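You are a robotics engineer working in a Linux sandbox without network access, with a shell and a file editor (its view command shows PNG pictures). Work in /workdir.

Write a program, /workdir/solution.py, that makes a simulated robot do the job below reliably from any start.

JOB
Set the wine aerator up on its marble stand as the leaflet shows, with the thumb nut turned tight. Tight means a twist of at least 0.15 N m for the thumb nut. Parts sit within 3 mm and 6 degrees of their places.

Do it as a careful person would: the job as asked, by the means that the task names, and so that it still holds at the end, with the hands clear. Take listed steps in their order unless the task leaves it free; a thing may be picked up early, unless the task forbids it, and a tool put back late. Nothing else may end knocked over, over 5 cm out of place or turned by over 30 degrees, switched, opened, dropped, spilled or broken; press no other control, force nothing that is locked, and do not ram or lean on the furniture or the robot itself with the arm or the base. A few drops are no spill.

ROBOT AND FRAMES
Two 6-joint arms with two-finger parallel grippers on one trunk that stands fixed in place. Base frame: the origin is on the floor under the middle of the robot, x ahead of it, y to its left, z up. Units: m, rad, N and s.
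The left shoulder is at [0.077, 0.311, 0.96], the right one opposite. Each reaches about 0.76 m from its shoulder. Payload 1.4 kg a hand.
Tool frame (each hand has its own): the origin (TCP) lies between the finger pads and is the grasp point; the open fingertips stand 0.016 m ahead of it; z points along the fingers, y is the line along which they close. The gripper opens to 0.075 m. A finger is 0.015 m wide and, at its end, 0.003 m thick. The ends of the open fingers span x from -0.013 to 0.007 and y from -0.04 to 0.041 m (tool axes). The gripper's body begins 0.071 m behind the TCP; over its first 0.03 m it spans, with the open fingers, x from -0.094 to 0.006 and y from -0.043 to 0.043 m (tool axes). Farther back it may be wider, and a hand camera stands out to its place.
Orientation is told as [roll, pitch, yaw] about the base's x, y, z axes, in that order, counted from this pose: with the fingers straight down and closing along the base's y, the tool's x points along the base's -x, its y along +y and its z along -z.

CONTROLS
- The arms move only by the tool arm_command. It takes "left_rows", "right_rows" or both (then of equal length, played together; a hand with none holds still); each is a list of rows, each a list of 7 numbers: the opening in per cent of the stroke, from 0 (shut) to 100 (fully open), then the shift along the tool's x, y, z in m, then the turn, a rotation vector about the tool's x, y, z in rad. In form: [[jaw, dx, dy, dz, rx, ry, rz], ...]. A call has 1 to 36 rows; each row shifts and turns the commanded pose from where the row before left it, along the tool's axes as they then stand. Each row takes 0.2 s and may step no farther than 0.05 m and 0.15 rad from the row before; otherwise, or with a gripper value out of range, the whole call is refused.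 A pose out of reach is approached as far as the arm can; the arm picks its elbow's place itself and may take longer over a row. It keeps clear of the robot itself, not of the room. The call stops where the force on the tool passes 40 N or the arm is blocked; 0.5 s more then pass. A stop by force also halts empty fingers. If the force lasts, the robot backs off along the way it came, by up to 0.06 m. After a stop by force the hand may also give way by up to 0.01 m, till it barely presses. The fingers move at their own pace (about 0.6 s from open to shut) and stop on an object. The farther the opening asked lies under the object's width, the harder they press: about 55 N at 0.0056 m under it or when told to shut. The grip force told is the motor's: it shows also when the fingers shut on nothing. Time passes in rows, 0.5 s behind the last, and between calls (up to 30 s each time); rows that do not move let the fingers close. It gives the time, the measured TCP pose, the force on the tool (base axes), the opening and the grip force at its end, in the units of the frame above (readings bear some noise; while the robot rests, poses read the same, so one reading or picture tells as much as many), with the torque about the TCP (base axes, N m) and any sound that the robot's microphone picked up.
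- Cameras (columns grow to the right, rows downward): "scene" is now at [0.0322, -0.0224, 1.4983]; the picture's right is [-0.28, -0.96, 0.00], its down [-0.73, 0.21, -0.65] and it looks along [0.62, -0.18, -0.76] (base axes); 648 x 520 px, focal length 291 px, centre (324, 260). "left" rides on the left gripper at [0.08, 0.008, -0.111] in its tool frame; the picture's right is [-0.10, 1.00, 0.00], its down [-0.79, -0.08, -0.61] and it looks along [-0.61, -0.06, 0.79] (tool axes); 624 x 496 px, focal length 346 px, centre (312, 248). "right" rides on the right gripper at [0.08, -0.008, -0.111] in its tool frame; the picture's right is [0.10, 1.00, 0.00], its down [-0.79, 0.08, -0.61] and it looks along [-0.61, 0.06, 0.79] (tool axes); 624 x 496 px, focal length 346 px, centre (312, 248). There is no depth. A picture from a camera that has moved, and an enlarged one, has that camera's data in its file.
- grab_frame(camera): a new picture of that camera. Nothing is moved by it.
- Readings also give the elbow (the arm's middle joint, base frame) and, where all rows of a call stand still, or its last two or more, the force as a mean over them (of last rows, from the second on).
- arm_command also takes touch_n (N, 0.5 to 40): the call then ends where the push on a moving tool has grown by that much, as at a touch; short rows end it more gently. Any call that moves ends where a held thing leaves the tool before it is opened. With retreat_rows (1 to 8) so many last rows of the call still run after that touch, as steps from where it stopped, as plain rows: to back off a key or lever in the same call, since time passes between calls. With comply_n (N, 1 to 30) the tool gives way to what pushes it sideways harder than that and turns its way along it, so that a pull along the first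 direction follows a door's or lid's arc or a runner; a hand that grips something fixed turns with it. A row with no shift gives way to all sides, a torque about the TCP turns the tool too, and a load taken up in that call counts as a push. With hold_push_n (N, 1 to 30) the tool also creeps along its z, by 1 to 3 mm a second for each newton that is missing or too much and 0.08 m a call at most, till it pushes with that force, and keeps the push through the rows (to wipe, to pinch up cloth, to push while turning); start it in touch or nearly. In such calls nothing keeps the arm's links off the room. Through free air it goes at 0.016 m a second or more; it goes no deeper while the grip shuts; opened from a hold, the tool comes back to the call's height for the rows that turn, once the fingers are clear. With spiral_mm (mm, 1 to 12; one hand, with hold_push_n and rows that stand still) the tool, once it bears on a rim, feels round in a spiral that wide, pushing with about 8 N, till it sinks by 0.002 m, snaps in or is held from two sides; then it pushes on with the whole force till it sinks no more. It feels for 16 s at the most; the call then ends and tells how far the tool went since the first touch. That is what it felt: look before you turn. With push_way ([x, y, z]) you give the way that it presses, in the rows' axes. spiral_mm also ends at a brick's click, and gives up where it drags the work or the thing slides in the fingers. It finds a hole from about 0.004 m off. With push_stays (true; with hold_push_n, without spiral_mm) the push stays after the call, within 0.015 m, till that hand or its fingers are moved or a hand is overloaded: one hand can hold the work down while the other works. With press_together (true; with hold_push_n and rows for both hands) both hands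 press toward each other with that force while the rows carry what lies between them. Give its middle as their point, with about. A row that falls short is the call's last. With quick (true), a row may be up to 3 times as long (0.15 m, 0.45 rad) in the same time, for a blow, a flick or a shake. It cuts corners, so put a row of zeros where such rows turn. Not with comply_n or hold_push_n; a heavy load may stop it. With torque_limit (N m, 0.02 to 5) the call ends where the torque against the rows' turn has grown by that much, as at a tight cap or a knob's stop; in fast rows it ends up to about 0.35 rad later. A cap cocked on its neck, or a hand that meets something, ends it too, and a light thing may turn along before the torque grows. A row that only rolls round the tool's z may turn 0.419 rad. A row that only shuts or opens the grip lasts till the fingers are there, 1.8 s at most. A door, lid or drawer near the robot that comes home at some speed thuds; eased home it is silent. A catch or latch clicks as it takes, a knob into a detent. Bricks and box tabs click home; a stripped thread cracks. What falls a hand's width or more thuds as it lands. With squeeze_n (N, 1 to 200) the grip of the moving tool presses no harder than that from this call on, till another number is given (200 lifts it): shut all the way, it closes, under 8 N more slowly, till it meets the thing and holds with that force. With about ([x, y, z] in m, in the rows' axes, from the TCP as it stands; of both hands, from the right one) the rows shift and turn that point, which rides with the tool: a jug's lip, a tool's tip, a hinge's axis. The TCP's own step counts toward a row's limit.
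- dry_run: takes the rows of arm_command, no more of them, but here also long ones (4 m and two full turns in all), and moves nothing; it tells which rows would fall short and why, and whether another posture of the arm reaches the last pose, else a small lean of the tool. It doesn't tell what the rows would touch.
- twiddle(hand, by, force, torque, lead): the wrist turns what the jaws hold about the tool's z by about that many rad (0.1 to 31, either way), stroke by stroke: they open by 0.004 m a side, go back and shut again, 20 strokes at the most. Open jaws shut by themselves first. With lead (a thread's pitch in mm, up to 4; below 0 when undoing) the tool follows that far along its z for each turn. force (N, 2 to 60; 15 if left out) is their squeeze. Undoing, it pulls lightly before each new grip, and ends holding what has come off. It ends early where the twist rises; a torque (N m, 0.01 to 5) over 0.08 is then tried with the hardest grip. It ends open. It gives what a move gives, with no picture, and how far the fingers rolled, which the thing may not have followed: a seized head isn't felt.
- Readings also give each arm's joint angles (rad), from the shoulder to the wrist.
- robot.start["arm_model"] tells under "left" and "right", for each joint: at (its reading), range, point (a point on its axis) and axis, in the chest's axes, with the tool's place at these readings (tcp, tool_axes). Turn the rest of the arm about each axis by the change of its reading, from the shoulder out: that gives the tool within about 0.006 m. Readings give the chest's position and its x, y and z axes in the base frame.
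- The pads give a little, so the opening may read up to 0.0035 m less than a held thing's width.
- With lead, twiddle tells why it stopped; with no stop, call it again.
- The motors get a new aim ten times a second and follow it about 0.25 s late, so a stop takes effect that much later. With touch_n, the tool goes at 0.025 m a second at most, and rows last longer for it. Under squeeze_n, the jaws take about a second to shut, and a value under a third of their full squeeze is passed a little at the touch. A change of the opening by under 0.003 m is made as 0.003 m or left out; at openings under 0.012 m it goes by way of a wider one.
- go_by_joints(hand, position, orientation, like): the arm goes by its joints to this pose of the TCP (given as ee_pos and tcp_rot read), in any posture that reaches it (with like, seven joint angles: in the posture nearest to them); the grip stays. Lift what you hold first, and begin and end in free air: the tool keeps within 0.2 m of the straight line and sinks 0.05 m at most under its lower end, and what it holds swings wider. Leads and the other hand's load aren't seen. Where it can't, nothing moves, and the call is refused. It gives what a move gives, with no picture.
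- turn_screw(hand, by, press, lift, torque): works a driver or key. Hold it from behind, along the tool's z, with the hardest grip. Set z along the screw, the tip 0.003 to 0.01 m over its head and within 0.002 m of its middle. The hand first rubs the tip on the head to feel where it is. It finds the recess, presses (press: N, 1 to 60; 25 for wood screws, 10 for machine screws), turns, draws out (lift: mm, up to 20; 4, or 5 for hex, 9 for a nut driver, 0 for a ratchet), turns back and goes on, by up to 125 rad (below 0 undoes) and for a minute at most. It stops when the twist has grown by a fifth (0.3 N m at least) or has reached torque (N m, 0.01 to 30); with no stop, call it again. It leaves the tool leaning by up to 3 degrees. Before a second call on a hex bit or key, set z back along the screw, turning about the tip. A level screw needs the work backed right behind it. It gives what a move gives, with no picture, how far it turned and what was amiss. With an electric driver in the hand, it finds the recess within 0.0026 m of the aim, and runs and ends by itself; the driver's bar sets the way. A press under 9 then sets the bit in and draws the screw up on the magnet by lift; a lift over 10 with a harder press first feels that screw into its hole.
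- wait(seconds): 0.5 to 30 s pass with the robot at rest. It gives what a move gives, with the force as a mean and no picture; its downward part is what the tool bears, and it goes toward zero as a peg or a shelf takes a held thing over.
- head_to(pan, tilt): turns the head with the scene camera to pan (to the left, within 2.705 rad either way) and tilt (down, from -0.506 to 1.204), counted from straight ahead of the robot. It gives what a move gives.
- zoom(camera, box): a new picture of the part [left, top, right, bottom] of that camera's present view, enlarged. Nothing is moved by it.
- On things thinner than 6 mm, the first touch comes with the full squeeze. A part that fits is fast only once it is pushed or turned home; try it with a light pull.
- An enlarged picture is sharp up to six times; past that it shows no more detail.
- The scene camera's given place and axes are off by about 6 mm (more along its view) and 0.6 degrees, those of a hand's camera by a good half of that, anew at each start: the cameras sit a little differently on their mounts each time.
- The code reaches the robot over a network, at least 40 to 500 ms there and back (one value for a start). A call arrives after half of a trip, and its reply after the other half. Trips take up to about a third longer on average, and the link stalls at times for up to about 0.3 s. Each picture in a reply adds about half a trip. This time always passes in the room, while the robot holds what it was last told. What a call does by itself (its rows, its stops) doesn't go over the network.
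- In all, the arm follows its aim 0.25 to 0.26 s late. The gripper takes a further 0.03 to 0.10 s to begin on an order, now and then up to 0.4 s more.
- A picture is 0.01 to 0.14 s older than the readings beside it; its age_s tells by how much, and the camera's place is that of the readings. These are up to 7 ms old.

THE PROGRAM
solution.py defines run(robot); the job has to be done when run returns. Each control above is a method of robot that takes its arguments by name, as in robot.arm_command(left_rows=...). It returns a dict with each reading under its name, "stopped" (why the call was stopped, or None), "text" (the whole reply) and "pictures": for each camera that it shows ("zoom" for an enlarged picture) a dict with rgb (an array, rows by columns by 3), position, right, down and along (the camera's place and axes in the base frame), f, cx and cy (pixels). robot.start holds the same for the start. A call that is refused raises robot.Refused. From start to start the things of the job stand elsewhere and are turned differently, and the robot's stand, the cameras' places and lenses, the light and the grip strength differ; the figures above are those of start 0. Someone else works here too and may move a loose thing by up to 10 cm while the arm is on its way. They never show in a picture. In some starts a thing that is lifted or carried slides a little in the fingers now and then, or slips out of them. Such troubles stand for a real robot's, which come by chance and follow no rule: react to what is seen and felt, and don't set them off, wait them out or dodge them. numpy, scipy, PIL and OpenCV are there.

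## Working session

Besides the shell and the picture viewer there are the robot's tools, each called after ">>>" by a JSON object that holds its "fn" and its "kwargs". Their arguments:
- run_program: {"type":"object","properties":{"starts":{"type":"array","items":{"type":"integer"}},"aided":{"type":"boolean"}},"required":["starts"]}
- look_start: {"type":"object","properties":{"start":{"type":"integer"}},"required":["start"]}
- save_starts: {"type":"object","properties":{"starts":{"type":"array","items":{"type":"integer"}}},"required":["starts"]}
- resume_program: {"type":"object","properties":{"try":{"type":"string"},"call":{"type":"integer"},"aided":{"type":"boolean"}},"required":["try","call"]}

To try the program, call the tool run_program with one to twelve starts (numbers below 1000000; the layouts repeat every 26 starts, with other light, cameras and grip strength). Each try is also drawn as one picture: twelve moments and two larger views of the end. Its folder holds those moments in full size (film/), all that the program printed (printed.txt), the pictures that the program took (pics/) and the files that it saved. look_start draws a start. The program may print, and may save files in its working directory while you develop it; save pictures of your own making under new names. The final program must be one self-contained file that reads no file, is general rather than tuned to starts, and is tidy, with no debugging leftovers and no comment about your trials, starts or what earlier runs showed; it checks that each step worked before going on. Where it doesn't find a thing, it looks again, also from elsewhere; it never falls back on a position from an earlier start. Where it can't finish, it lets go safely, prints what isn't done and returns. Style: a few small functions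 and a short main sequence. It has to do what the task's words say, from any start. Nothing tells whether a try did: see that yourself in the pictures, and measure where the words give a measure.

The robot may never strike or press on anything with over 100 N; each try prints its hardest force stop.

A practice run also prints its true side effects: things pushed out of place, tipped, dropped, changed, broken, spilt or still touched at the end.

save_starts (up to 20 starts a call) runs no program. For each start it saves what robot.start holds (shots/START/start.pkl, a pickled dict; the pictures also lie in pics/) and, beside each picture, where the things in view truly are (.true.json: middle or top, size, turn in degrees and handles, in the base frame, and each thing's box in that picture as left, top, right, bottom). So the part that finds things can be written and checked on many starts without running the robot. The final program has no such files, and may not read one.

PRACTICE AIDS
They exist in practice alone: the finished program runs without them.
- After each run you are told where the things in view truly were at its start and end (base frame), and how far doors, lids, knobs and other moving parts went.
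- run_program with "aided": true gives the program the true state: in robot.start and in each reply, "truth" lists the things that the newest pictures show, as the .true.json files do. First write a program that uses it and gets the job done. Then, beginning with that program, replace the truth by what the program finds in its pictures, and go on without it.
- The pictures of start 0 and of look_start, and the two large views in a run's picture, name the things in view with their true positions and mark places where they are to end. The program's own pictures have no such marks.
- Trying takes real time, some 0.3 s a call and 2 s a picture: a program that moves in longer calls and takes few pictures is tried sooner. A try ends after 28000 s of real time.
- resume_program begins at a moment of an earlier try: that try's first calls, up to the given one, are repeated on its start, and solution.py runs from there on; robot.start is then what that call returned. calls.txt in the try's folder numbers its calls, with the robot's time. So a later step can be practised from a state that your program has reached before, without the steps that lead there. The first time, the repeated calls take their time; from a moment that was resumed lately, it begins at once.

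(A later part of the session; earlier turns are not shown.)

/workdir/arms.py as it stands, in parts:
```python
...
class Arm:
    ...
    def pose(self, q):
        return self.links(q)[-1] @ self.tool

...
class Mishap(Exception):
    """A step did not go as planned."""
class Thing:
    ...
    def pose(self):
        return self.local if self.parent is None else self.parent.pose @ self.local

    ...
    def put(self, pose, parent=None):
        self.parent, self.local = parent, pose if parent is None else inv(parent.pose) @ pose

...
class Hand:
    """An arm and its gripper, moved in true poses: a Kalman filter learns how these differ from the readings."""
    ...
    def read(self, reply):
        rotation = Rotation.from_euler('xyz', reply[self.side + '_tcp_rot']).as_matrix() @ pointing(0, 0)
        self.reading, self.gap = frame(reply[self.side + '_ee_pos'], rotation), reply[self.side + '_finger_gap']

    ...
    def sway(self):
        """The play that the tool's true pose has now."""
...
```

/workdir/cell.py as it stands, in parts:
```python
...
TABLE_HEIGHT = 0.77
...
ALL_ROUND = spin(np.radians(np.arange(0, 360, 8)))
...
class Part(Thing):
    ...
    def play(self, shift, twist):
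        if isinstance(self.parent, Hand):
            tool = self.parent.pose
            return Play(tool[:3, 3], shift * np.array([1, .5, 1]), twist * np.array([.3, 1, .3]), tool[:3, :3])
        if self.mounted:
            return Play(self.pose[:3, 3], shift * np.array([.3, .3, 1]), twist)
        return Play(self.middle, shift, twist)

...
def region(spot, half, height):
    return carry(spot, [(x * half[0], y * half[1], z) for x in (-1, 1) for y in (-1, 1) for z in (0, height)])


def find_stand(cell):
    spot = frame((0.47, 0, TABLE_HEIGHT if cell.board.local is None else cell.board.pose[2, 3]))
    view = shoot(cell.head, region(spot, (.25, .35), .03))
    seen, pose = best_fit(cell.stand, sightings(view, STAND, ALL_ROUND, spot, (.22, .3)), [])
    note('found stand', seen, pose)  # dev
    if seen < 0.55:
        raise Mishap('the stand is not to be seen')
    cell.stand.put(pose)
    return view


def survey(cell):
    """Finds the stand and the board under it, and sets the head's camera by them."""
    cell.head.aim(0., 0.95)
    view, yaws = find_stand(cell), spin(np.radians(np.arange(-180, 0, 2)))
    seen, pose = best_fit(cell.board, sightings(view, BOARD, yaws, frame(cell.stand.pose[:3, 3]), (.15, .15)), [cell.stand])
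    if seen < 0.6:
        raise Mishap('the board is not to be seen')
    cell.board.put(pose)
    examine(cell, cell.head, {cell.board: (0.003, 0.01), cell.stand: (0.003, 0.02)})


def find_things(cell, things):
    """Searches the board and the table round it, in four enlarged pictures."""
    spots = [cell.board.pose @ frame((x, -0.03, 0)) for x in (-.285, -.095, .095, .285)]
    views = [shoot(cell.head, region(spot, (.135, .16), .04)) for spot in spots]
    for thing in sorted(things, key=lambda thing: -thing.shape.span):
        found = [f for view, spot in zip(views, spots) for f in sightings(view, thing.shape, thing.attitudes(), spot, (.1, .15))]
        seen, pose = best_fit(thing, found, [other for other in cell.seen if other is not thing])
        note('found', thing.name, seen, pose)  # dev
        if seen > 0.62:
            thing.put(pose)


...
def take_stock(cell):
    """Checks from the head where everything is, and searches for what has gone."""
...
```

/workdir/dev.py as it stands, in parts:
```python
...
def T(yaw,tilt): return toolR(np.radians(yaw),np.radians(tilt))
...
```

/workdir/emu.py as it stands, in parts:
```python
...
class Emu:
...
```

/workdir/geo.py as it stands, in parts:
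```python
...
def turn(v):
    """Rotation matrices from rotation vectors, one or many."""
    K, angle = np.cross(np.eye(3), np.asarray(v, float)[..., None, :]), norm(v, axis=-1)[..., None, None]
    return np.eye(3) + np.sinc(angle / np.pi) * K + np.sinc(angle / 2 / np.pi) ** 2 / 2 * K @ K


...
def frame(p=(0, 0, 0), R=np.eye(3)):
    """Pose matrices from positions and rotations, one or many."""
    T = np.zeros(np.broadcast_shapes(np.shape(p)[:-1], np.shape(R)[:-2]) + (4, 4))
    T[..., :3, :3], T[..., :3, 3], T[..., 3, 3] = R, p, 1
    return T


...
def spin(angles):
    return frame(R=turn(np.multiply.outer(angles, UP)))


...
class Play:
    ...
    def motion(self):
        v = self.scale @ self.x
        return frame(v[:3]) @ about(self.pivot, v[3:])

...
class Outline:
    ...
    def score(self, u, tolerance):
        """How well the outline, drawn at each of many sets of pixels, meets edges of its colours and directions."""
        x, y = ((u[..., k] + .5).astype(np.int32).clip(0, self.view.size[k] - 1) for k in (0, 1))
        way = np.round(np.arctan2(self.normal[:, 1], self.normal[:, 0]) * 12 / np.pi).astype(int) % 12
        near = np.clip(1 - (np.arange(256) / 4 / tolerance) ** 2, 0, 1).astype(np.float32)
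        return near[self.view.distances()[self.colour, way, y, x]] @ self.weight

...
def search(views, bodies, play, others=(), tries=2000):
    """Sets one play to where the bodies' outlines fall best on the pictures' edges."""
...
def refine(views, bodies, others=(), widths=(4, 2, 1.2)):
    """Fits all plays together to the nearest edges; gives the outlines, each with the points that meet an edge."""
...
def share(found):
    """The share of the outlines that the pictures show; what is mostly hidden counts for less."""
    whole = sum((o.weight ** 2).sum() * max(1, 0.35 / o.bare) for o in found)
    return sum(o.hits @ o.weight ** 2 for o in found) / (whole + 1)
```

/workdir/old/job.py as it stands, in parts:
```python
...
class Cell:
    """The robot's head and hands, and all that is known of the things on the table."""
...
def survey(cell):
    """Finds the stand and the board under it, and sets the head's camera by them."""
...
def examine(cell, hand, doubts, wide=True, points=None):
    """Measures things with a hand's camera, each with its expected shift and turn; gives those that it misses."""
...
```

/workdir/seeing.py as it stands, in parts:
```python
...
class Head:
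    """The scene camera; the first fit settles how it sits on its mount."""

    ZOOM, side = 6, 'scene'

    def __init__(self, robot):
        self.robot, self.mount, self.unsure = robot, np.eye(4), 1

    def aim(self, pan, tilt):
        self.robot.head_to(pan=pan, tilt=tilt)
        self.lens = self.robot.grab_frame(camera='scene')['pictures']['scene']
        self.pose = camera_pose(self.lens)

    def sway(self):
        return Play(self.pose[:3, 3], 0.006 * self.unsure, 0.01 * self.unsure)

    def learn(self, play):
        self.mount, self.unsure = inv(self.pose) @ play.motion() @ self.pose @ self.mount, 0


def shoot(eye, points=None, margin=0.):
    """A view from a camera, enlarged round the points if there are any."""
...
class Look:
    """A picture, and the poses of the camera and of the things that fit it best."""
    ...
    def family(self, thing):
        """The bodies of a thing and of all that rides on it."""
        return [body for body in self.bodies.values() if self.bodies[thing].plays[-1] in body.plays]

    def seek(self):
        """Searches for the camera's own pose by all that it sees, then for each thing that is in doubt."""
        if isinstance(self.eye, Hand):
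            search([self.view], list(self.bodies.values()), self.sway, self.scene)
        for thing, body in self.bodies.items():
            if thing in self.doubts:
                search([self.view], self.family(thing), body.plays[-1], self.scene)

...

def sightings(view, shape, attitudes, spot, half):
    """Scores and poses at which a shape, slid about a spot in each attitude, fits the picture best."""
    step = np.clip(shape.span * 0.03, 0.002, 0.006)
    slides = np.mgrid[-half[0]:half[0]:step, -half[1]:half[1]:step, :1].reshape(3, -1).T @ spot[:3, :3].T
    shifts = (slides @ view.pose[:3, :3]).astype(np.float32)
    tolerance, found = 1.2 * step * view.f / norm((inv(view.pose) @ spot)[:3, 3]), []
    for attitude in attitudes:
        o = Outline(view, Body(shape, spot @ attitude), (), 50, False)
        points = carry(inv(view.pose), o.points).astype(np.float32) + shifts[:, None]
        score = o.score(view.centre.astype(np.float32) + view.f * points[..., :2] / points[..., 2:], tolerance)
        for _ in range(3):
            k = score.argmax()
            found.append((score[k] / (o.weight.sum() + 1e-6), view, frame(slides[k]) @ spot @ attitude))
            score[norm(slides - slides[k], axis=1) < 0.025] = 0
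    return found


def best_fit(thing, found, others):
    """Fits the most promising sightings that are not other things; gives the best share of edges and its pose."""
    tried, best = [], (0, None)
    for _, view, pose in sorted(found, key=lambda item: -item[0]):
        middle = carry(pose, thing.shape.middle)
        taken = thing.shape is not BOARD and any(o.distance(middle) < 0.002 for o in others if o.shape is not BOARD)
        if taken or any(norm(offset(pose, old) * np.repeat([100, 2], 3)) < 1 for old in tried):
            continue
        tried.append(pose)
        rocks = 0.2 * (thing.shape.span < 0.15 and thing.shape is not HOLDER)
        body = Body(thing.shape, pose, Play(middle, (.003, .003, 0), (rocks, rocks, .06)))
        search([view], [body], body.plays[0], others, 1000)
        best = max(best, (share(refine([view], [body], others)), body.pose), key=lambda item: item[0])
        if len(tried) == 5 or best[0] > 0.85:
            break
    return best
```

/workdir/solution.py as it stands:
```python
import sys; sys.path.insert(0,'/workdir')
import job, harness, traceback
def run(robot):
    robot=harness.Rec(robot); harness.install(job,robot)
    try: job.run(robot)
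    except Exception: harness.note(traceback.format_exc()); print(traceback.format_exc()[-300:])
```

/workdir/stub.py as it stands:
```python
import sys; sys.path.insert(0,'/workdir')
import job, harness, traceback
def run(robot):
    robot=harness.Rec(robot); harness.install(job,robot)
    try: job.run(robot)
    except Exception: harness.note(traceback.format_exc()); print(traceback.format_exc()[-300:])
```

```bash
cd /workdir && cat > t4.py <<'EOF'
import job,cell as C,harness,sys,time,os
from job import *
from emu import Emu
import arms
os.chdir('tmp')
S={}
def note(*a):
    if a[0]=='found': S[a[1]]=a[2]
job.note=C.note=note
def fake(s,moves,**k):
    for m in moves: s.reading=s.reading@frame(m[:3],turn(m[3:]))
arms.Hand.command=fake
N={'stand':'marble aerator stand','sieve':'sediment sieve','aerator':'wine aerator'}
for n in map(int,sys.argv[1:]):
    rb=Emu(n);cell=Cell(rb)
    take_stock(cell);T=rb.truth;d0=cell.stand.middle-T[N['stand']]['centre'];out=[]
    for p in cell.parts:
        t=T[N.get(p.name,p.name)]
        out.append(f"{p.name.split()[-1]} {S[p.name]:.2f} "+('NONE' if p.local is None else f"{np.abs(p.middle-t['centre']-d0).max()*1000:.0f}mm t{np.degrees(np.arccos(p.pose[2,2])):.0f}/{t['tilt']}"))
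    print(n,' | '.join(out),f"holder {S['holder']:.2f}",None if cell.holder.local is None else ((inv(cell.board.pose)@cell.holder.pose)[:2,3]*1000).round(),flush=True)
EOF
(OPENBLAS_NUM_THREADS=1 python3 t4.py 0 1 2 3 4 5 > tmp/a.txt 2>&1 & OPENBLAS_NUM_THREADS=1 python3 t4.py 6 7 8 9 10 11 > tmp/b.txt 2>&1; wait); cat tmp/a.txt tmp/b.txt
```

```text
0 cup 0.91 0mm t0/0 | arm 0.90 0mm t1/0 | nut 0.84 1mm t3/0 | aerator 0.90 1mm t0/0 | sieve 0.85 0mm t0/0 holder 0.91 [135. -45.]
1 cup 0.92 2mm t0/0 | arm 0.91 2mm t1/0 | nut 0.77 6mm t30/41 | aerator 0.86 1mm t2/0 | sieve 0.83 4mm t28/28 holder 0.92 [135. -44.]
2 cup 0.78 2mm t12/0 | arm 0.87 1mm t1/0 | nut 0.73 2mm t9/0 | aerator 0.82 1mm t1/0 | sieve 0.87 1mm t1/0 holder 0.95 [136. -45.]
3 cup 0.89 1mm t0/0 | arm 0.89 0mm t0/0 | nut 0.70 0mm t2/0 | aerator 0.83 1mm t0/0 | sieve 0.91 0mm t0/0 holder 0.92 [135. -45.]
4 cup 0.78 1mm t28/0 | arm 0.85 1mm t1/0 | nut 0.83 1mm t10/0 | aerator 0.88 1mm t0/0 | sieve 0.85 0mm t1/0 holder 0.94 [136. -45.]
5 cup 0.86 0mm t0/0 | arm 0.92 1mm t1/0 | nut 0.91 7mm t16/15 | aerator 0.89 1mm t0/0 | sieve 0.86 1mm t0/0 holder 0.89 [135. -45.]
6 cup 0.73 4mm t22/0 | arm 0.84 3mm t3/0 | nut 0.78 3mm t3/0 | aerator 0.80 3mm t1/0 | sieve 0.77 5mm t3/0 holder 0.70 [130. -45.]
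7 cup 0.93 2mm t3/0 | arm 0.90 4mm t3/0 | nut 0.71 3mm t15/0 | aerator 0.85 4mm t1/0 | sieve 0.67 4mm t22/25 holder 0.79 [130. -45.]
8 cup 0.77 2mm t12/0 | arm 0.87 2mm t1/0 | nut 0.84 4mm t8/0 | aerator 0.89 2mm t1/0 | sieve 0.87 3mm t1/0 holder 0.75 [141. -20.]
9 cup 0.95 1mm t0/0 | arm 0.90 2mm t0/0 | nut 0.89 2mm t1/0 | aerator 0.82 1mm t0/0 | sieve 0.84 3mm t22/21 holder 0.93 [134. -45.]
10 cup 0.79 1mm t0/0 | arm 0.93 2mm t0/0 | nut 0.79 2mm t11/0 | aerator 0.87 2mm t0/0 | sieve 0.77 2mm t0/0 holder 0.92 [135. -44.]
11 cup 0.78 2mm t5/0 | arm 0.89 2mm t0/0 | nut 0.70 4mm t25/0 | aerator 0.85 2mm t0/0 | sieve 0.78 2mm t1/0 holder 0.95 [136. -45.]
```

```bash
cd /workdir && cat > t5.py <<'EOF'
import job,cell as C,harness,sys,time,os,seeing,viz
from job import *
from emu import Emu
import arms
os.chdir('tmp')
def note(*a): print('   ',' '.join(harness.fmt(x) for x in a))
job.note=C.note=note
seeing.Look._fit=seeing.Look.fit
def fit(s,*more):
    r=s._fit(*more)
    txt=' '.join(f"{t.name.split()[-1]}{seeing.share([o for o in s.found if o.body in s.family(t)]):.2f}" for t in s.doubts)
    note('fit',f'x{s.view.f/s.eye.lens["f"]:.1f}',txt,'sway',s.sway.scale@s.sway.x,[b.pose[:3,3].round(4) for b in s.bodies.values()][:2])
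    return r
seeing.Look.fit=fit
for n in map(int,sys.argv[1:]):
    print(n);rb=Emu(n);cell=Cell(rb);survey(cell);print(rb.truth['marble aerator stand']['centre'])
    for k in range(2):
        cell.head.unsure=1;examine(cell,cell.head,{cell.stand:(0.003,0.02)})
        cell.head.unsure=1;examine(cell,cell.head,{cell.board:(0.003,0.01),cell.stand:(0.003,0.02)})
EOF
OPENBLAS_NUM_THREADS=1 python3 t5.py 6 7 8 0 2>&1 | cut -c1-200
```

```text
6
    found stand 0.6146 p[457.4 109.8 770. ] yaw-44.7 tilt0.0
    fit x3.3 board0.56 stand0.71 sway [-5.5  3.4  6.5]mm [-0.5 -0.3 -0. ]deg [array([0.4317, 0.0847, 0.77  ]), array([0.4592, 0.1093, 0.77  ])]
[0.469, 0.108, 0.88]
    fit x6.0 stand0.90 sway [-6.8 -2.1 13.7]mm [ 0.  -0.1 -0. ]deg [array([0.4317, 0.0847, 0.77  ]), array([0.4637, 0.11  , 0.77  ])]
    fit x3.4 board0.84 stand0.85 sway [ 2.3 -0.3 -1.1]mm [ 0.   0.1 -0. ]deg [array([0.431 , 0.0851, 0.77  ]), array([0.4638, 0.1096, 0.77  ])]
    fit x6.0 stand0.89 sway [-2.5  1.   1.7]mm [-0.1 -0.1 -0. ]deg [array([0.4311, 0.0851, 0.77  ]), array([0.4632, 0.1103, 0.77  ])]
    fit x3.4 board0.86 stand0.85 sway [ 2.1 -0.3 -1.6]mm [ 0.   0.1 -0. ]deg [array([0.4304, 0.0855, 0.77  ]), array([0.4633, 0.11  , 0.77  ])]
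7
    found stand 0.7633 p[542.3  20.8 770. ] yaw-85.3 tilt0.0
    fit x2.9 board0.85 stand0.85 sway [-11.9   0.5   8.3]mm [-0.3 -0.5  0. ]deg [array([0.5052, 0.0505, 0.77  ]), array([0.5453, 0.0194, 0.77  ])]
[0.557, 0.018, 0.88]
    fit x5.6 stand0.91 sway [-2.7 -1.   0. ]mm [ 0.1 -0.1 -0. ]deg [array([0.5052, 0.0505, 0.77  ]), array([0.5459, 0.0197, 0.77  ])]
    fit x3.0 board0.89 stand0.85 sway [ 0.7  0.3 -0.6]mm [-0.1  0.   0. ]deg [array([0.5052, 0.0506, 0.77  ]), array([0.5456, 0.0195, 0.77  ])]
    fit x5.6 stand0.91 sway [-1.9 -0.8  0.6]mm [ 0.1 -0.1 -0. ]deg [array([0.5053, 0.0506, 0.77  ]), array([0.5459, 0.0197, 0.77  ])]
    fit x3.0 board0.88 stand0.85 sway [ 1.5  0.6 -0.8]mm [-0.1  0.1  0. ]deg [array([0.5052, 0.0507, 0.77  ]), array([0.5456, 0.0195, 0.77  ])]
8
    found stand 0.756 p[510.4 -73.7 770. ] yaw-45.3 tilt0.0
    fit x2.6 board0.60 stand0.81 sway [ 2.6 -0.  -2.8]mm [ 0.1  0.1 -0.1]deg [array([ 0.4553, -0.1129,  0.77  ]), array([ 0.5094, -0.0739,  0.77  ])]
[0.49, -0.06, 0.88]
    fit x5.1 stand0.84 sway [ 3.6  0.2 -1.9]mm [-0.   0.2 -0.1]deg [array([ 0.4553, -0.1129,  0.77  ]), array([ 0.5086, -0.0739,  0.77  ])]
    fit x2.5 board0.60 stand0.83 sway [ 1.4 -2.1  2.2]mm [ 0.3  0.3 -0. ]deg [array([ 0.4573, -0.1146,  0.77  ]), array([ 0.5062, -0.0717,  0.77  ])]
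    fit x5.1 stand0.90 sway [ 1.5 -1.5  0.7]mm [ 0.2  0.1 -0.1]deg [array([ 0.4573, -0.1146,  0.77  ]), array([ 0.5066, -0.0718,  0.77  ])]
    fit x2.5 board0.60 stand0.85 sway [-0.3 -0.6  1.5]mm [0.  0.  0.1]deg [array([ 0.4573, -0.1146,  0.77  ]), array([ 0.5066, -0.0717,  0.77  ])]
0
    found stand 0.729 p[510.8 -10.1 770. ] yaw-88.9 tilt0.0
    fit x3.1 board0.93 stand0.87 sway [ 8.8 -6.6 -7.9]mm [0.7 0.3 0. ]deg [array([ 0.4675, -0.0037,  0.77  ]), array([ 0.5081, -0.0084,  0.77  ])]
[0.508, -0.005, 0.88]
    fit x5.8 stand0.90 sway [-0.9 -1.9  1.5]mm [0.2 0.  0.1]deg [array([ 0.4675, -0.0037,  0.77  ]), array([ 0.5081, -0.008 ,  0.77  ])]
    fit x3.0 board0.95 stand0.87 sway [ 1.4 -0.  -1.1]mm [-0.  0.  0.]deg [array([ 0.4673, -0.0034,  0.77  ]), array([ 0.508 , -0.0083,  0.77  ])]
    fit x5.8 stand0.90 sway [-1.5 -0.5  1.2]mm [ 0. -0.  0.]deg [array([ 0.4673, -0.0034,  0.77  ]), array([ 0.5079, -0.0082,  0.77  ])]
    fit x3.0 board0.93 stand0.87 sway [ 1.4  0.3 -1.2]mm [-0.  0.  0.]deg [array([ 0.4671, -0.0034,  0.77  ]), array([ 0.5078, -0.0083,  0.77  ])]
```

```bash
cd /workdir && python3 - <<'EOF'
s=open('cell.py').read()
a=s.index('def find_stand'); b=s.index('def find_things')
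s=s[:a]+'''def find_stand(cell):
    spot = frame((0.47, 0, TABLE_HEIGHT))
    view = shoot(cell.head, region(spot, (.25, .35), .03))
    seen, pose = best_fit(cell.stand, sightings(view, STAND, ALL_ROUND, spot, (.22, .3)), [])
    note('found stand', seen, pose)  # dev
    if seen < 0.5:
        raise Mishap('the stand is not to be seen')
    cell.stand.put(pose)
    examine(cell, cell.head, {cell.stand: (0.003, 0.03)})


def survey(cell):
    """Finds the stand and the board under it, and sets the head's camera by them."""
    cell.head.aim(0., 0.95)
    find_stand(cell)
    spot, yaws = frame(cell.stand.pose[:3, 3]), spin(np.radians(np.arange(-180, 0, 2)))
    view = shoot(cell.head, region(spot, (.25, .3), 0))
    seen, pose = best_fit(cell.board, sightings(view, BOARD, yaws, spot, (.15, .15)), [cell.stand])
    note('found board', seen, pose)  # dev
    if seen < 0.6:
        raise Mishap('the board is not to be seen')
    cell.board.put(pose)
    examine(cell, cell.head, {cell.board: (0.003, 0.01), cell.stand: (0.003, 0.02)})
    cell.head.unsure = 0


'''+s[b:]
s=s.replace('''        find_stand(cell)
        examine(cell, cell.head, {cell.stand: (0.003, 0.03)})
    if not any''','''        find_stand(cell)
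    if not any''')
open('cell.py','w').write(s)
s=open('seeing.py').read()
s=s.replace("self.mount, self.unsure = inv(self.pose) @ play.motion() @ self.pose @ self.mount, 0","self.mount = inv(self.pose) @ play.motion() @ self.pose @ self.mount")
s=s.replace('''the first fit settles how''','''the first fits settle how''')
s=s.replace('''        if isinstance(self.eye, Hand):
            search(''','''        if self.sway.scale.any():
            search(''')
s=s.replace('''def sightings(''','''def likelihood(pose):
    """Things mostly stand upright."""
    return 1 - min(0.12, 0.4 * norm(pose[:2, 2]))


def sightings(''')
s=s.replace("found.append((score[k] / (o.weight.sum() + 1e-6), view,","found.append((score[k] / (o.weight.sum() + 1e-6) * likelihood(attitude), view,")
s=s.replace('''        best = max(best, (share(refine([view], [body], others)), body.pose), key=lambda item: item[0])
''','''        seen = share(refine([view], [body], others))
        best = max(best, (seen * likelihood(body.pose), body.pose), key=lambda item: item[0])
''')
open('seeing.py','w').write(s)
s=open('t4.py').read()
s=s.replace("    if a[0]=='found': S[a[1]]=a[2]","    if a[0]=='found': S[a[1]]=a[2]\n    if a[0] in('found board','found stand'): S[a[0][6:]]=a[1]").replace("print(n,","print(n,f\"b{S['board']:.2f} s{S['stand']:.2f}\",")
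open('t4.py','w').write(s)
EOF
(OPENBLAS_NUM_THREADS=1 python3 t4.py 0 1 2 3 4 5 > tmp/a.txt 2>&1 & OPENBLAS_NUM_THREADS=1 python3 t4.py 6 7 8 9 10 11 > tmp/b.txt 2>&1; wait); cat tmp/a.txt tmp/b.txt
```

```text
0 b0.94 s0.71 cup 0.90 1mm t0/0 | arm 0.92 1mm t1/0 | nut 0.83 1mm t2/0 | aerator 0.89 2mm t0/0 | sieve 0.85 2mm t0/0 holder 0.92 [135. -45.]
1 b0.93 s0.86 cup 0.91 2mm t0/0 | arm 0.91 2mm t1/0 | nut 0.66 6mm t31/41 | aerator 0.87 1mm t2/0 | sieve 0.73 4mm t28/28 holder 0.92 [135. -44.]
2 b0.74 s0.83 cup 0.74 1mm t8/0 | arm 0.88 1mm t1/0 | nut 0.64 2mm t9/0 | aerator 0.83 1mm t1/0 | sieve 0.87 1mm t1/0 holder 0.95 [136. -45.]
3 b0.95 s0.78 cup 0.89 1mm t0/0 | arm 0.90 0mm t1/0 | nut 0.71 0mm t2/0 | aerator 0.82 1mm t0/0 | sieve 0.91 0mm t0/0 holder 0.92 [135. -45.]
4 b0.80 s0.81 cup 0.72 0mm t8/0 | arm 0.84 0mm t1/0 | nut 0.76 1mm t10/0 | aerator 0.89 1mm t0/0 | sieve 0.85 0mm t1/0 holder 0.94 [136. -45.]
5 b0.96 s0.81 cup 0.86 0mm t0/0 | arm 0.92 0mm t1/0 | nut 0.82 7mm t15/15 | aerator 0.89 1mm t0/0 | sieve 0.86 1mm t0/0 holder 0.90 [135. -45.]
6 b0.84 s0.63 cup 0.69 2mm t13/0 | arm 0.89 1mm t0/0 | nut 0.75 2mm t4/0 | aerator 0.90 1mm t0/0 | sieve 0.87 1mm t1/0 holder 0.92 [136. -44.]
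7 b0.92 s0.76 cup 0.94 1mm t0/0 | arm 0.91 3mm t0/0 | nut 0.79 3mm t1/0 | aerator 0.92 2mm t0/0 | sieve 0.71 2mm t25/25 holder 0.93 [135. -45.]
8 b0.76 s0.75 cup 0.70 0mm t10/0 | arm 0.85 1mm t1/0 | nut 0.80 3mm t10/0 | aerator 0.83 1mm t0/0 | sieve 0.87 1mm t0/0 holder 0.72 [136. -45.]
9 b0.75 s0.88 cup 0.94 1mm t0/0 | arm 0.90 2mm t0/0 | nut 0.88 2mm t1/0 | aerator 0.82 1mm t0/0 | sieve 0.74 3mm t22/21 holder 0.93 [135. -45.]
10 b0.89 s0.84 cup 0.80 1mm t0/0 | arm 0.92 2mm t0/0 | nut 0.78 1mm t3/0 | aerator 0.87 2mm t0/0 | sieve 0.77 2mm t0/0 holder 0.91 [135. -44.]
11 b0.63 s0.82 cup 0.77 2mm t5/0 | arm 0.88 1mm t0/0 | nut 0.68 2mm t9/0 | aerator 0.84 2mm t0/0 | sieve 0.77 2mm t1/0 holder 0.95 [136. -45.]
```

```bash
cd /workdir && sed -i 's/    if seen < 0.6:/    if seen < 0.5:/; s/        if seen > 0.62:/        if seen > 0.57:/' cell.py
```

```text
(no output)
```

>>> {"fn": "run_program", "kwargs": {"starts": [0,1,2,4], "aided": true}}

```text
start 0: the program ran to its end; ended at 610 s after 339 calls; force stops 0; side effects: none; picture: runs/016_start0/film.png
truly, at the start (base frame, m): marble aerator stand middle [0.508, -0.005, 0.88], turned -90.0 degrees; drip cup middle [0.413, 0.125, 0.778], turned -90.0 degrees; ring arm middle [0.518, 0.17, 0.779], turned -90.0 degrees; wine aerator middle [0.417, -0.202, 0.819], turned 158.0 degrees; sediment sieve middle [0.519, -0.187, 0.781], turned 6.0 degrees; thumb nut middle [0.372, -0.006, 0.778], turned 147.0 degrees
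truly, at the end (base frame, m): marble aerator stand middle [0.505, -0.004, 0.88], turned -91.0 degrees; drip cup middle [0.504, -0.03, 0.798], turned -137.0 degrees; ring arm middle [0.505, 0.001, 0.969], turned -92.0 degrees; wine aerator middle [0.505, -0.029, 0.957], turned 155.0 degrees; sediment sieve middle [0.505, -0.029, 1.005], turned 34.0 degrees; thumb nut middle [0.506, 0.046, 0.988], turned 164.0 degrees
truly, parts that move: middle table drawer slides from 0 (shut) to 330 (open) mm: 0 at the start, 0 to 0 on the way, 0 at the end; left table drawer slides from 0 (shut) to 330 (open) mm: 0 at the start, 0 to 0 on the way, 0 at the end; right table drawer slides from 0 (shut) to 330 (open) mm: 0 at the start, 0 to 0 on the way, 0 at the end

start 1: the program ran to its end; ended at 624 s after 377 calls; force stops 0; side effects: none; picture: runs/016_start1/film.png
truly, at the start (base frame, m): marble aerator stand middle [0.458, 0.045, 0.88], turned -90.0 degrees; drip cup middle [0.363, 0.175, 0.778], turned -90.0 degrees; ring arm middle [0.468, 0.22, 0.779], turned -90.0 degrees; wine aerator middle [0.423, -0.083, 0.819], turned -113.0 degrees; sediment sieve middle [0.364, -0.206, 0.78], turned 53.0 degrees; thumb nut middle [0.307, 0.108, 0.772], turned 19.0 degrees; black work board middle [0.418, 0.05, 0.796], turned -90.0 degrees; aerator leaflet middle [0.628, 0.04, 0.893], turned -90.0 degrees; tumbler middle [0.63, -0.46, 0.806], turned -90.0 degrees; dip dish middle [0.62, -0.31, 0.78], turned -90.0 degrees
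truly, at the end (base frame, m): marble aerator stand middle [0.458, 0.046, 0.88], turned -90.0 degrees; drip cup middle [0.459, 0.02, 0.798], turned -150.0 degrees; ring arm middle [0.458, 0.051, 0.969], turned -90.0 degrees; wine aerator middle [0.459, 0.022, 0.957], turned -97.0 degrees; sediment sieve middle [0.459, 0.022, 1.005], turned 164.0 degrees; thumb nut middle [0.459, 0.096, 0.988], turned -115.0 degrees
Trying again: the thumb nut is not where it was
Trying again: the thumb nut is not where it was
Trying again: the thumb nut is not where it was

start 2: the program ran to its end; ended at 586 s after 355 calls; force stops 0; side effects: aerator body is still touched; picture: runs/016_start2/film.png
truly, at the start (base frame, m): marble aerator stand middle [0.469, -0.033, 0.88], turned -45.0 degrees; drip cup middle [0.362, 0.088, 0.778], turned 89.0 degrees; ring arm middle [0.336, 0.193, 0.779], turned 46.0 degrees; wine aerator middle [0.378, -0.085, 0.819], turned 66.0 degrees; sediment sieve middle [0.609, -0.225, 0.781], turned -87.0 degrees; thumb nut middle [0.257, 0.052, 0.778], turned -45.0 degrees; black work board middle [0.437, -0.058, 0.796], turned -45.0 degrees; record brush middle [0.382, 0.311, 0.771], turned -53.0 degrees; aerator leaflet middle [0.592, 0.083, 0.893], turned -45.0 degrees; coaster middle [0.283, 0.41, 0.763], turned -35.0 degrees
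truly, at the end (base frame, m): marble aerator stand middle [0.465, -0.025, 0.88], turned -43.0 degrees; drip cup middle [0.483, -0.042, 0.798], turned 119.0 degrees; ring arm middle [0.461, -0.021, 0.969], turned -43.0 degrees; wine aerator middle [0.375, -0.084, 0.894], turned 65.0 degrees; sediment sieve middle [0.609, -0.225, 0.781], turned -87.0 degrees; thumb nut middle [0.428, 0.01, 0.988], turned -82.0 degrees; black work board middle [0.437, -0.057, 0.796], turned -45.0 degrees; aerator leaflet middle [0.604, 0.08, 0.893], turned -46.0 degrees; middle table drawer middle [0.504, 0.01, 0.639], slid to 0.0 (shut 0.0, open 0.33); screw cap middle [0.699, 0.167, 0.975], turned 135.0 degrees; record brush middle [0.382, 0.311, 0.771], turned -53.0 degrees; screw cap middle [0.692, 0.16, 1.127], turned 135.0 degrees
truly, parts that move: pickup head turns from -9 (shut) to 2 (open) degrees: -4.1 at the start, -4.1 to -4.1 on the way, -4.1 at the end; tonearm turns from 0 (shut) to 38 (open) degrees: -0 at the start, -0 to -0 on the way, -0 at the end; cue lever turns from 0 (shut) to 50 (open) degrees: 50 at the start, 50 to 50 on the way, 50 at the end; power and volume knob turns from 0 (shut) to 240 (open) degrees: -0 at the start, -0 to -0 on the way, -0 at the end; speed knob turns from 0 (shut) to 60 (open) degrees: 60 at the start, 60 to 60 on the way, 60 at the end; middle table drawer slides from 0 (shut) to 330 (open) mm: 0 at the start, 0 to 0 on the way, 0 at the end
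Trying again: the drip cup is not where it was
Trying again: the stand is not where it was
Trying again: the ring arm is not where it was
Trying again: the stand is not to be seen
Trying again: the stand is not to be seen
Trying again: the stand is not to be seen
Trying again: the stand is not to be seen
Trying again: the stand is not to be seen
Not done: place the aerator, place the sieve

start 4: the program ran to its end; ended at 661 s after 415 calls; force stops 0; side effects: none; picture: runs/016_start4/film.png
truly, at the start (base frame, m): marble aerator stand middle [0.54, -0.033, 0.88], turned -45.0 degrees; drip cup middle [0.383, 0.019, 0.778], turned 165.0 degrees; ring arm middle [0.423, 0.098, 0.779], turned -45.0 degrees; wine aerator middle [0.581, -0.266, 0.819], turned 30.0 degrees; sediment sieve middle [0.483, -0.167, 0.781], turned -60.0 degrees; thumb nut middle [0.404, -0.08, 0.778], turned -110.0 degrees; record brush middle [0.452, 0.311, 0.771], turned -53.0 degrees; black work board middle [0.508, -0.058, 0.796], turned -45.0 degrees; coaster middle [0.353, 0.41, 0.763], turned -35.0 degrees; aerator leaflet middle [0.663, 0.083, 0.893], turned -45.0 degrees
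truly, at the end (base frame, m): marble aerator stand middle [0.541, -0.023, 0.88], turned -40.0 degrees; drip cup middle [0.56, -0.038, 0.798], turned -146.0 degrees; ring arm middle [0.537, -0.019, 0.969], turned -40.0 degrees; wine aerator middle [0.56, -0.038, 0.957], turned 50.0 degrees; sediment sieve middle [0.561, -0.038, 1.005], turned -54.0 degrees; thumb nut middle [0.502, 0.01, 0.988], turned -127.0 degrees; coaster middle [0.269, 0.495, 0.763], turned -45.0 degrees; coaster middle [0.353, 0.41, 0.763], turned -35.0 degrees; power and volume knob middle [0.466, 0.588, 0.892], turned to -0.0 degrees (shut 0.0, open 240.0); speed knob middle [0.442, 0.621, 0.892], turned to 60.0 degrees (shut 0.0, open 60.0); bottle stopper middle [0.527, 0.506, 1.073], turned -35.0 degrees; whisky bottle middle [0.527, 0.506, 0.943], turned -35.0 degrees; record brush middle [0.452, 0.311, 0.771], turned -53.0 degrees; bottle stopper middle [0.615, 0.425, 1.009], turned -57.0 degrees; pickup head middle [0.521, 0.677, 0.915], turned to -4.1 degrees (shut -9.0, open 2.0); turntable platter middle [0.396, 0.782, 0.891], turned to -0.0 degrees (shut 0.0, open 360.0)
truly, parts that move: pickup head turns from -9 (shut) to 2 (open) degrees: -4.1 at the start, -4.1 to -4.1 on the way, -4.1 at the end; power and volume knob turns from 0 (shut) to 240 (open) degrees: -0 at the start, -0 to -0 on the way, -0 at the end; speed knob turns from 0 (shut) to 60 (open) degrees: 60 at the start, 60 to 60 on the way, 60 at the end; middle table drawer slides from 0 (shut) to 330 (open) mm: 0 at the start, 0 to 0 on the way, 0 at the end; turntable platter turns from 0 (shut) to 360 (open) degrees: -0 at the start, -0 to -0 on the way, -0 at the end
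Trying again: the stand is not where it was
Trying again: the ring arm does not go in
Trying again: the ring arm does not go in
Trying again: the stand is not where it was
```

```bash
cd /workdir && grep -v "      move" runs/016_start0/trace.txt | cut -c1-150 | sed 's/  */ /g' | awk 'NR<=95'
```

```text
[5 5s] found stand 0.8262 p[510.8 -10.1 770. ] yaw-89.3 tilt0.0
[6 5s] fit scene x5.9 stand0.90 sway [ 7.6 -6. -6.2]mm [ 0.9 0.3 -0.3]deg 
[7 5s] found board 0.9526 p[468.1 -3.1 770. ] yaw-90.5 tilt0.0
[8 5s] fit scene x3.0 board0.94 stand0.89 sway [-0.1 0.4 -1.8]mm [-0. -0.1 -0. ]deg 
[9 5s] fit scene x5.8 stand0.90 sway [0. 0. 0.]mm [0. 0. 0.]deg 
[13 5s] found ring arm 0.9336 p[520.3 211.7 770. ] yaw-90.7 tilt0.9
[13 5s] found aerator 0.9236 p[ 415.8 -205.2 770. ] yaw-90.2 tilt0.2
[13 5s] found holder 0.9359 p[ 422.1 -138.2 770. ] yaw-89.4 tilt0.0
[13 5s] found drip cup 0.9379 p[414.1 122.3 770. ] yaw-90.4 tilt0.2
[13 5s] found sieve 0.916 p[ 518. -190.9 770. ] yaw-90.6 tilt0.0
[13 5s] found thumb nut 0.8495 p[372. -8. 770.] yaw-90.6 tilt2.0
[13 5s] vs truth: stand [ 1. -4. 1.] cup[0 1 1] arm[1 0 0] nut[-1 1 0] aerator[-2 0 0] sieve[-2 0 0]
[13 5s] CHECKPOINT 13 call 13
[13 5s] real 30 cpu 11
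[13 5s] plan drip cup right 1.102 (9,1) False
[15 24s] fit right x1.0 stand0.89 sway [-2.9 -6.9 -2.4]mm [-0.6 0.9 0.7]deg 
[15 24s] fit right x1.0 stand0.88 sway [-2.4 -5.7 -0.3]mm [-0.7 0.9 0.7]deg 
[17 30s] fit right x1.5 cup0.85 sway [ 2.9 -1.3 -3.8]mm [-0.4 -0.3 -0.1]deg 
[20 34s] fit right x2.9 cup0.76 sway [ 1.1 -1. -0.1]mm [ 0. -0. -0.1]deg 
[23 40s] gripped 0.0545
[24 41s] TRUE drip cup [0.413, 0.125, 0.778] -> [0.412, 0.124, 0.803] yaw -90 tilt 0
[25 41s] fit right x2.5 cup0.72 sway [ 0.8 -0.7 -1. ]mm [-0.1 0. -0.2]deg 
[26 50s] TRUE drip cup [0.412, 0.125, 0.804] -> [0.509, -0.029, 0.842] yaw -136 tilt 0
[27 50s] fit right x1.5 stand0.80 cup0.91 sway [1.5 0.7 1.5]mm [ 0.3 -0.1 -0. ]deg 
[27 50s] left [ -0.1 -0.6 -44. ]mm [-0.3 0.1 -0. ]deg
[28 52s] TRUE drip cup [0.508, -0.029, 0.842] -> [0.508, -0.029, 0.809] yaw -136 tilt 0
[29 52s] fit right x2.6 stand0.62 cup0.76 sway [-0.2 0.5 -0.1]mm [ 0. -0. 0.]deg 
[29 52s] left [ 0.7 -0.8 -9.5]mm [-0.1 -0. -0. ]deg
[31 54s] fit right x2.7 stand0.65 cup0.75 sway [-0.3 0.3 -0.3]mm [-0. 0. -0.]deg 
[31 54s] left [-0.2 -1.4 -9.3]mm [-0.2 0.1 -0. ]deg
[33 56s] fit right x2.7 stand0.67 cup0.74 sway [-0.2 0.4 -0.2]mm [-0. -0. -0.]deg 
[33 56s] left [ 0.2 -1.2 -8.8]mm [-0.2 -0. -0. ]deg
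[35 58s] fit right x2.7 stand0.68 cup0.74 sway [ 0.1 -0. 0. ]mm [ 0. -0. -0.1]deg 
[35 58s] left [-0.2 -0.6 -8.6]mm [ 0.1 0.1 -0. ]deg
[36 61s] TRUE drip cup [0.508, -0.03, 0.807] -> [0.507, -0.03, 0.801] yaw -136 tilt 0
[37 61s] fit right x3.0 stand0.64 cup0.75 sway [-0. 0.2 0.3]mm [ 0. -0. 0.]deg 
[37 61s] left [ 0.8 0.3 -1.8]mm [ 0.2 -0.1 -0. ]deg
[39 63s] fit right x3.0 stand0.59 cup0.79 sway [-0. -0. -0.1]mm [ 0. 0. -0.]deg 
[39 63s] left [0.5 0.2 0.8]mm [ 0.2 -0.2 -0. ]deg
[42 67s] fit right x2.8 stand0.74 cup0.73 sway [ 0.1 -1. -0.3]mm [-0.1 0.1 0.1]deg 
[42 67s] seat drip cup [-0.5 -0.2 -0.1]mm [-0.1 -0. 0. ]deg
[44 73s] fit scene x5.8 stand0.92 sway [0. 0. 0.]mm [0. 0. 0.]deg 
[45 73s] fit scene x6.0 holder0.91 sway [0. 0. 0.]mm [0. 0. 0.]deg 
[46 73s] fit scene x6.0 cup0.92 sway [0. 0. 0.]mm [0. 0. 0.]deg 
[46 73s] seat drip cup [-0. -0.3 -0.8]mm [ 0.1 -0.2 -0. ]deg
[47 73s] fit scene x6.0 arm0.92 sway [0. 0. 0.]mm [0. 0. 0.]deg 
[48 73s] fit scene x6.0 nut0.90 sway [0. 0. 0.]mm [0. 0. 0.]deg 
[49 73s] fit scene x6.0 aerator0.93 sway [0. 0. 0.]mm [0. 0. 0.]deg 
[50 73s] fit scene x6.0 sieve0.92 sway [0. 0. 0.]mm [0. 0. 0.]deg 
[50 73s] vs truth: stand [ 0. -4. 1.] cup[1 0 0] arm[1 0 1] nut[0 1 0] aerator[-2 0 0] sieve[-1 -1 0]
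[50 73s] CHECKPOINT 50 call 50
[50 73s] real 118 cpu 21
[50 73s] plan ring arm left 0.487 (1,9) False
[52 84s] fit left x1.0 stand0.77 sway [ 6.1 1.3 -9.2]mm [1.4 2.4 0.8]deg 
[52 84s] fit left x1.0 stand0.77 sway [ 1.7 5.9 -6.4]mm [1.2 2.4 0.9]deg 
[54 88s] fit left x1.3 arm0.93 sway [ 6.4 -5.7 -0.4]mm [-0.7 -0. -0.2]deg 
[57 91s] fit left x1.6 arm0.92 sway [ 0.4 -0.7 0.1]mm [ 0. -0. -0.1]deg 
[60 96s] gripped 0.0252
[61 98s] TRUE ring arm [0.518, 0.17, 0.779] -> [0.513, 0.172, 0.819] yaw -90 tilt 1
[62 98s] fit left x1.5 arm0.92 sway [-0.5 0.1 -1. ]mm [ 0.1 0.2 -0. ]deg 
[63 105s] TRUE ring arm [0.513, 0.172, 0.819] -> [0.506, 0.002, 1.027] yaw -91 tilt 0
[64 105s] fit left x1.4 stand0.90 arm0.91 sway [0. 0.6 0. ]mm [ 0.2 -0.1 0. ]deg 
[64 105s] left [ 2.5 -1.8 -58.6]mm [0.1 0.3 0.3]deg
[65 107s] TRUE ring arm [0.506, 0.002, 1.027] -> [0.507, 0.001, 1.002] yaw -91 tilt 1
[66 107s] fit left x1.6 stand0.86 arm0.91 sway [-0.3 -0.2 -0.1]mm [ 0.1 0. -0. ]deg 
[66 107s] left [ 1.5 -0.8 -34.2]mm [-0.4 -0.2 0.2]deg
[67 109s] TRUE ring arm [0.507, 0.001, 1.002] -> [0.51, -0.001, 1.004] yaw -90 tilt 0
[68 109s] fit left x1.6 stand0.86 arm0.91 sway [0.3 0.4 0.1]mm [ 0. -0. 0.]deg 
[68 109s] left [ -1.5 0.7 -35.7]mm [-0.3 0.1 0.2]deg
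[69 111s] TRUE ring arm [0.51, -0.001, 1.004] -> [0.509, 0.0, 1.0] yaw -90 tilt 1
[70 111s] fit left x1.6 stand0.87 arm0.91 sway [-0.4 -0.5 -0.6]mm [ 0. 0.1 -0.1]deg 
[70 111s] left [ 0.6 -0. -32.7]mm [-0.3 -0.3 -0. ]deg
[71 114s] TRUE ring arm [0.509, 0.0, 1.0] -> [0.509, 0.0, 0.994] yaw -90 tilt 0
[72 114s] fit left x1.6 stand0.85 arm0.91 sway [-0.1 0. -0.3]mm [0. 0. 0.]deg 
[72 114s] left [ 0.6 -0.2 -25.7]mm [-0.1 -0.1 -0.2]deg
[73 116s] TRUE ring arm [0.508, 0.0, 0.994] -> [0.509, 0.0, 0.986] yaw -90 tilt 0
[74 116s] fit left x1.6 stand0.92 arm0.93 sway [0.1 0. 0.5]mm [-0. -0. 0.]deg 
[74 116s] left [ 0.3 -0.4 -17.1]mm [ 0.1 -0. -0.1]deg
[75 119s] TRUE ring arm [0.509, 0.0, 0.986] -> [0.508, 0.0, 0.969] yaw -90 tilt 0
[76 119s] fit left x1.6 stand0.82 arm0.90 sway [-0. -0.1 0.1]mm [-0. -0. -0.]deg 
[76 119s] left [ 1.1 -0.2 -0.5]mm [ 0.1 -0.2 -0. ]deg
[79 123s] fit left x1.9 stand0.88 arm0.90 sway [ 0.4 1.1 -0.9]mm [0.1 0.1 0.1]deg 
[79 123s] seat ring arm [-1.3 0.3 0.7]mm [ 2. -0.4 -0.1]deg
[81 128s] fit scene x5.8 stand0.92 sway [0. 0. 0.]mm [0. 0. 0.]deg 
[82 128s] fit scene x6.0 holder0.92 sway [0. 0. 0.]mm [0. 0. 0.]deg 
[83 128s] fit scene x6.0 arm0.94 sway [0. 0. 0.]mm [0. 0. 0.]deg 
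[83 128s] seat ring arm [-0.5 0.2 0.7]mm [ 2.1 -0.5 0.1]deg
[84 128s] fit scene x6.0 nut0.90 sway [0. 0. 0.]mm [0. 0. 0.]deg 
[85 128s] fit scene x6.0 aerator0.93 sway [0. 0. 0.]mm [0. 0. 0.]deg 
[86 128s] fit scene x6.0 sieve0.92 sway [0. 0. 0.]mm [0. 0. 0.]deg 
[86 128s] vs truth: stand [ 1. -4. 1.] cup[1 0 0] arm[0 0 0] nut[ 0 1 -1] aerator[-2 0 0] sieve[-1 -1 0]
[86 128s] CHECKPOINT 86 call 86
[86 128s] real 186 cpu 31
[86 128s] plan thumb nut left 0.8149 (3,7) False
[88 139s] fit left x1.6 nut0.93 sway [ 3. -0.8 -0.1]mm [-0.2 -0.2 0.1]deg 
```

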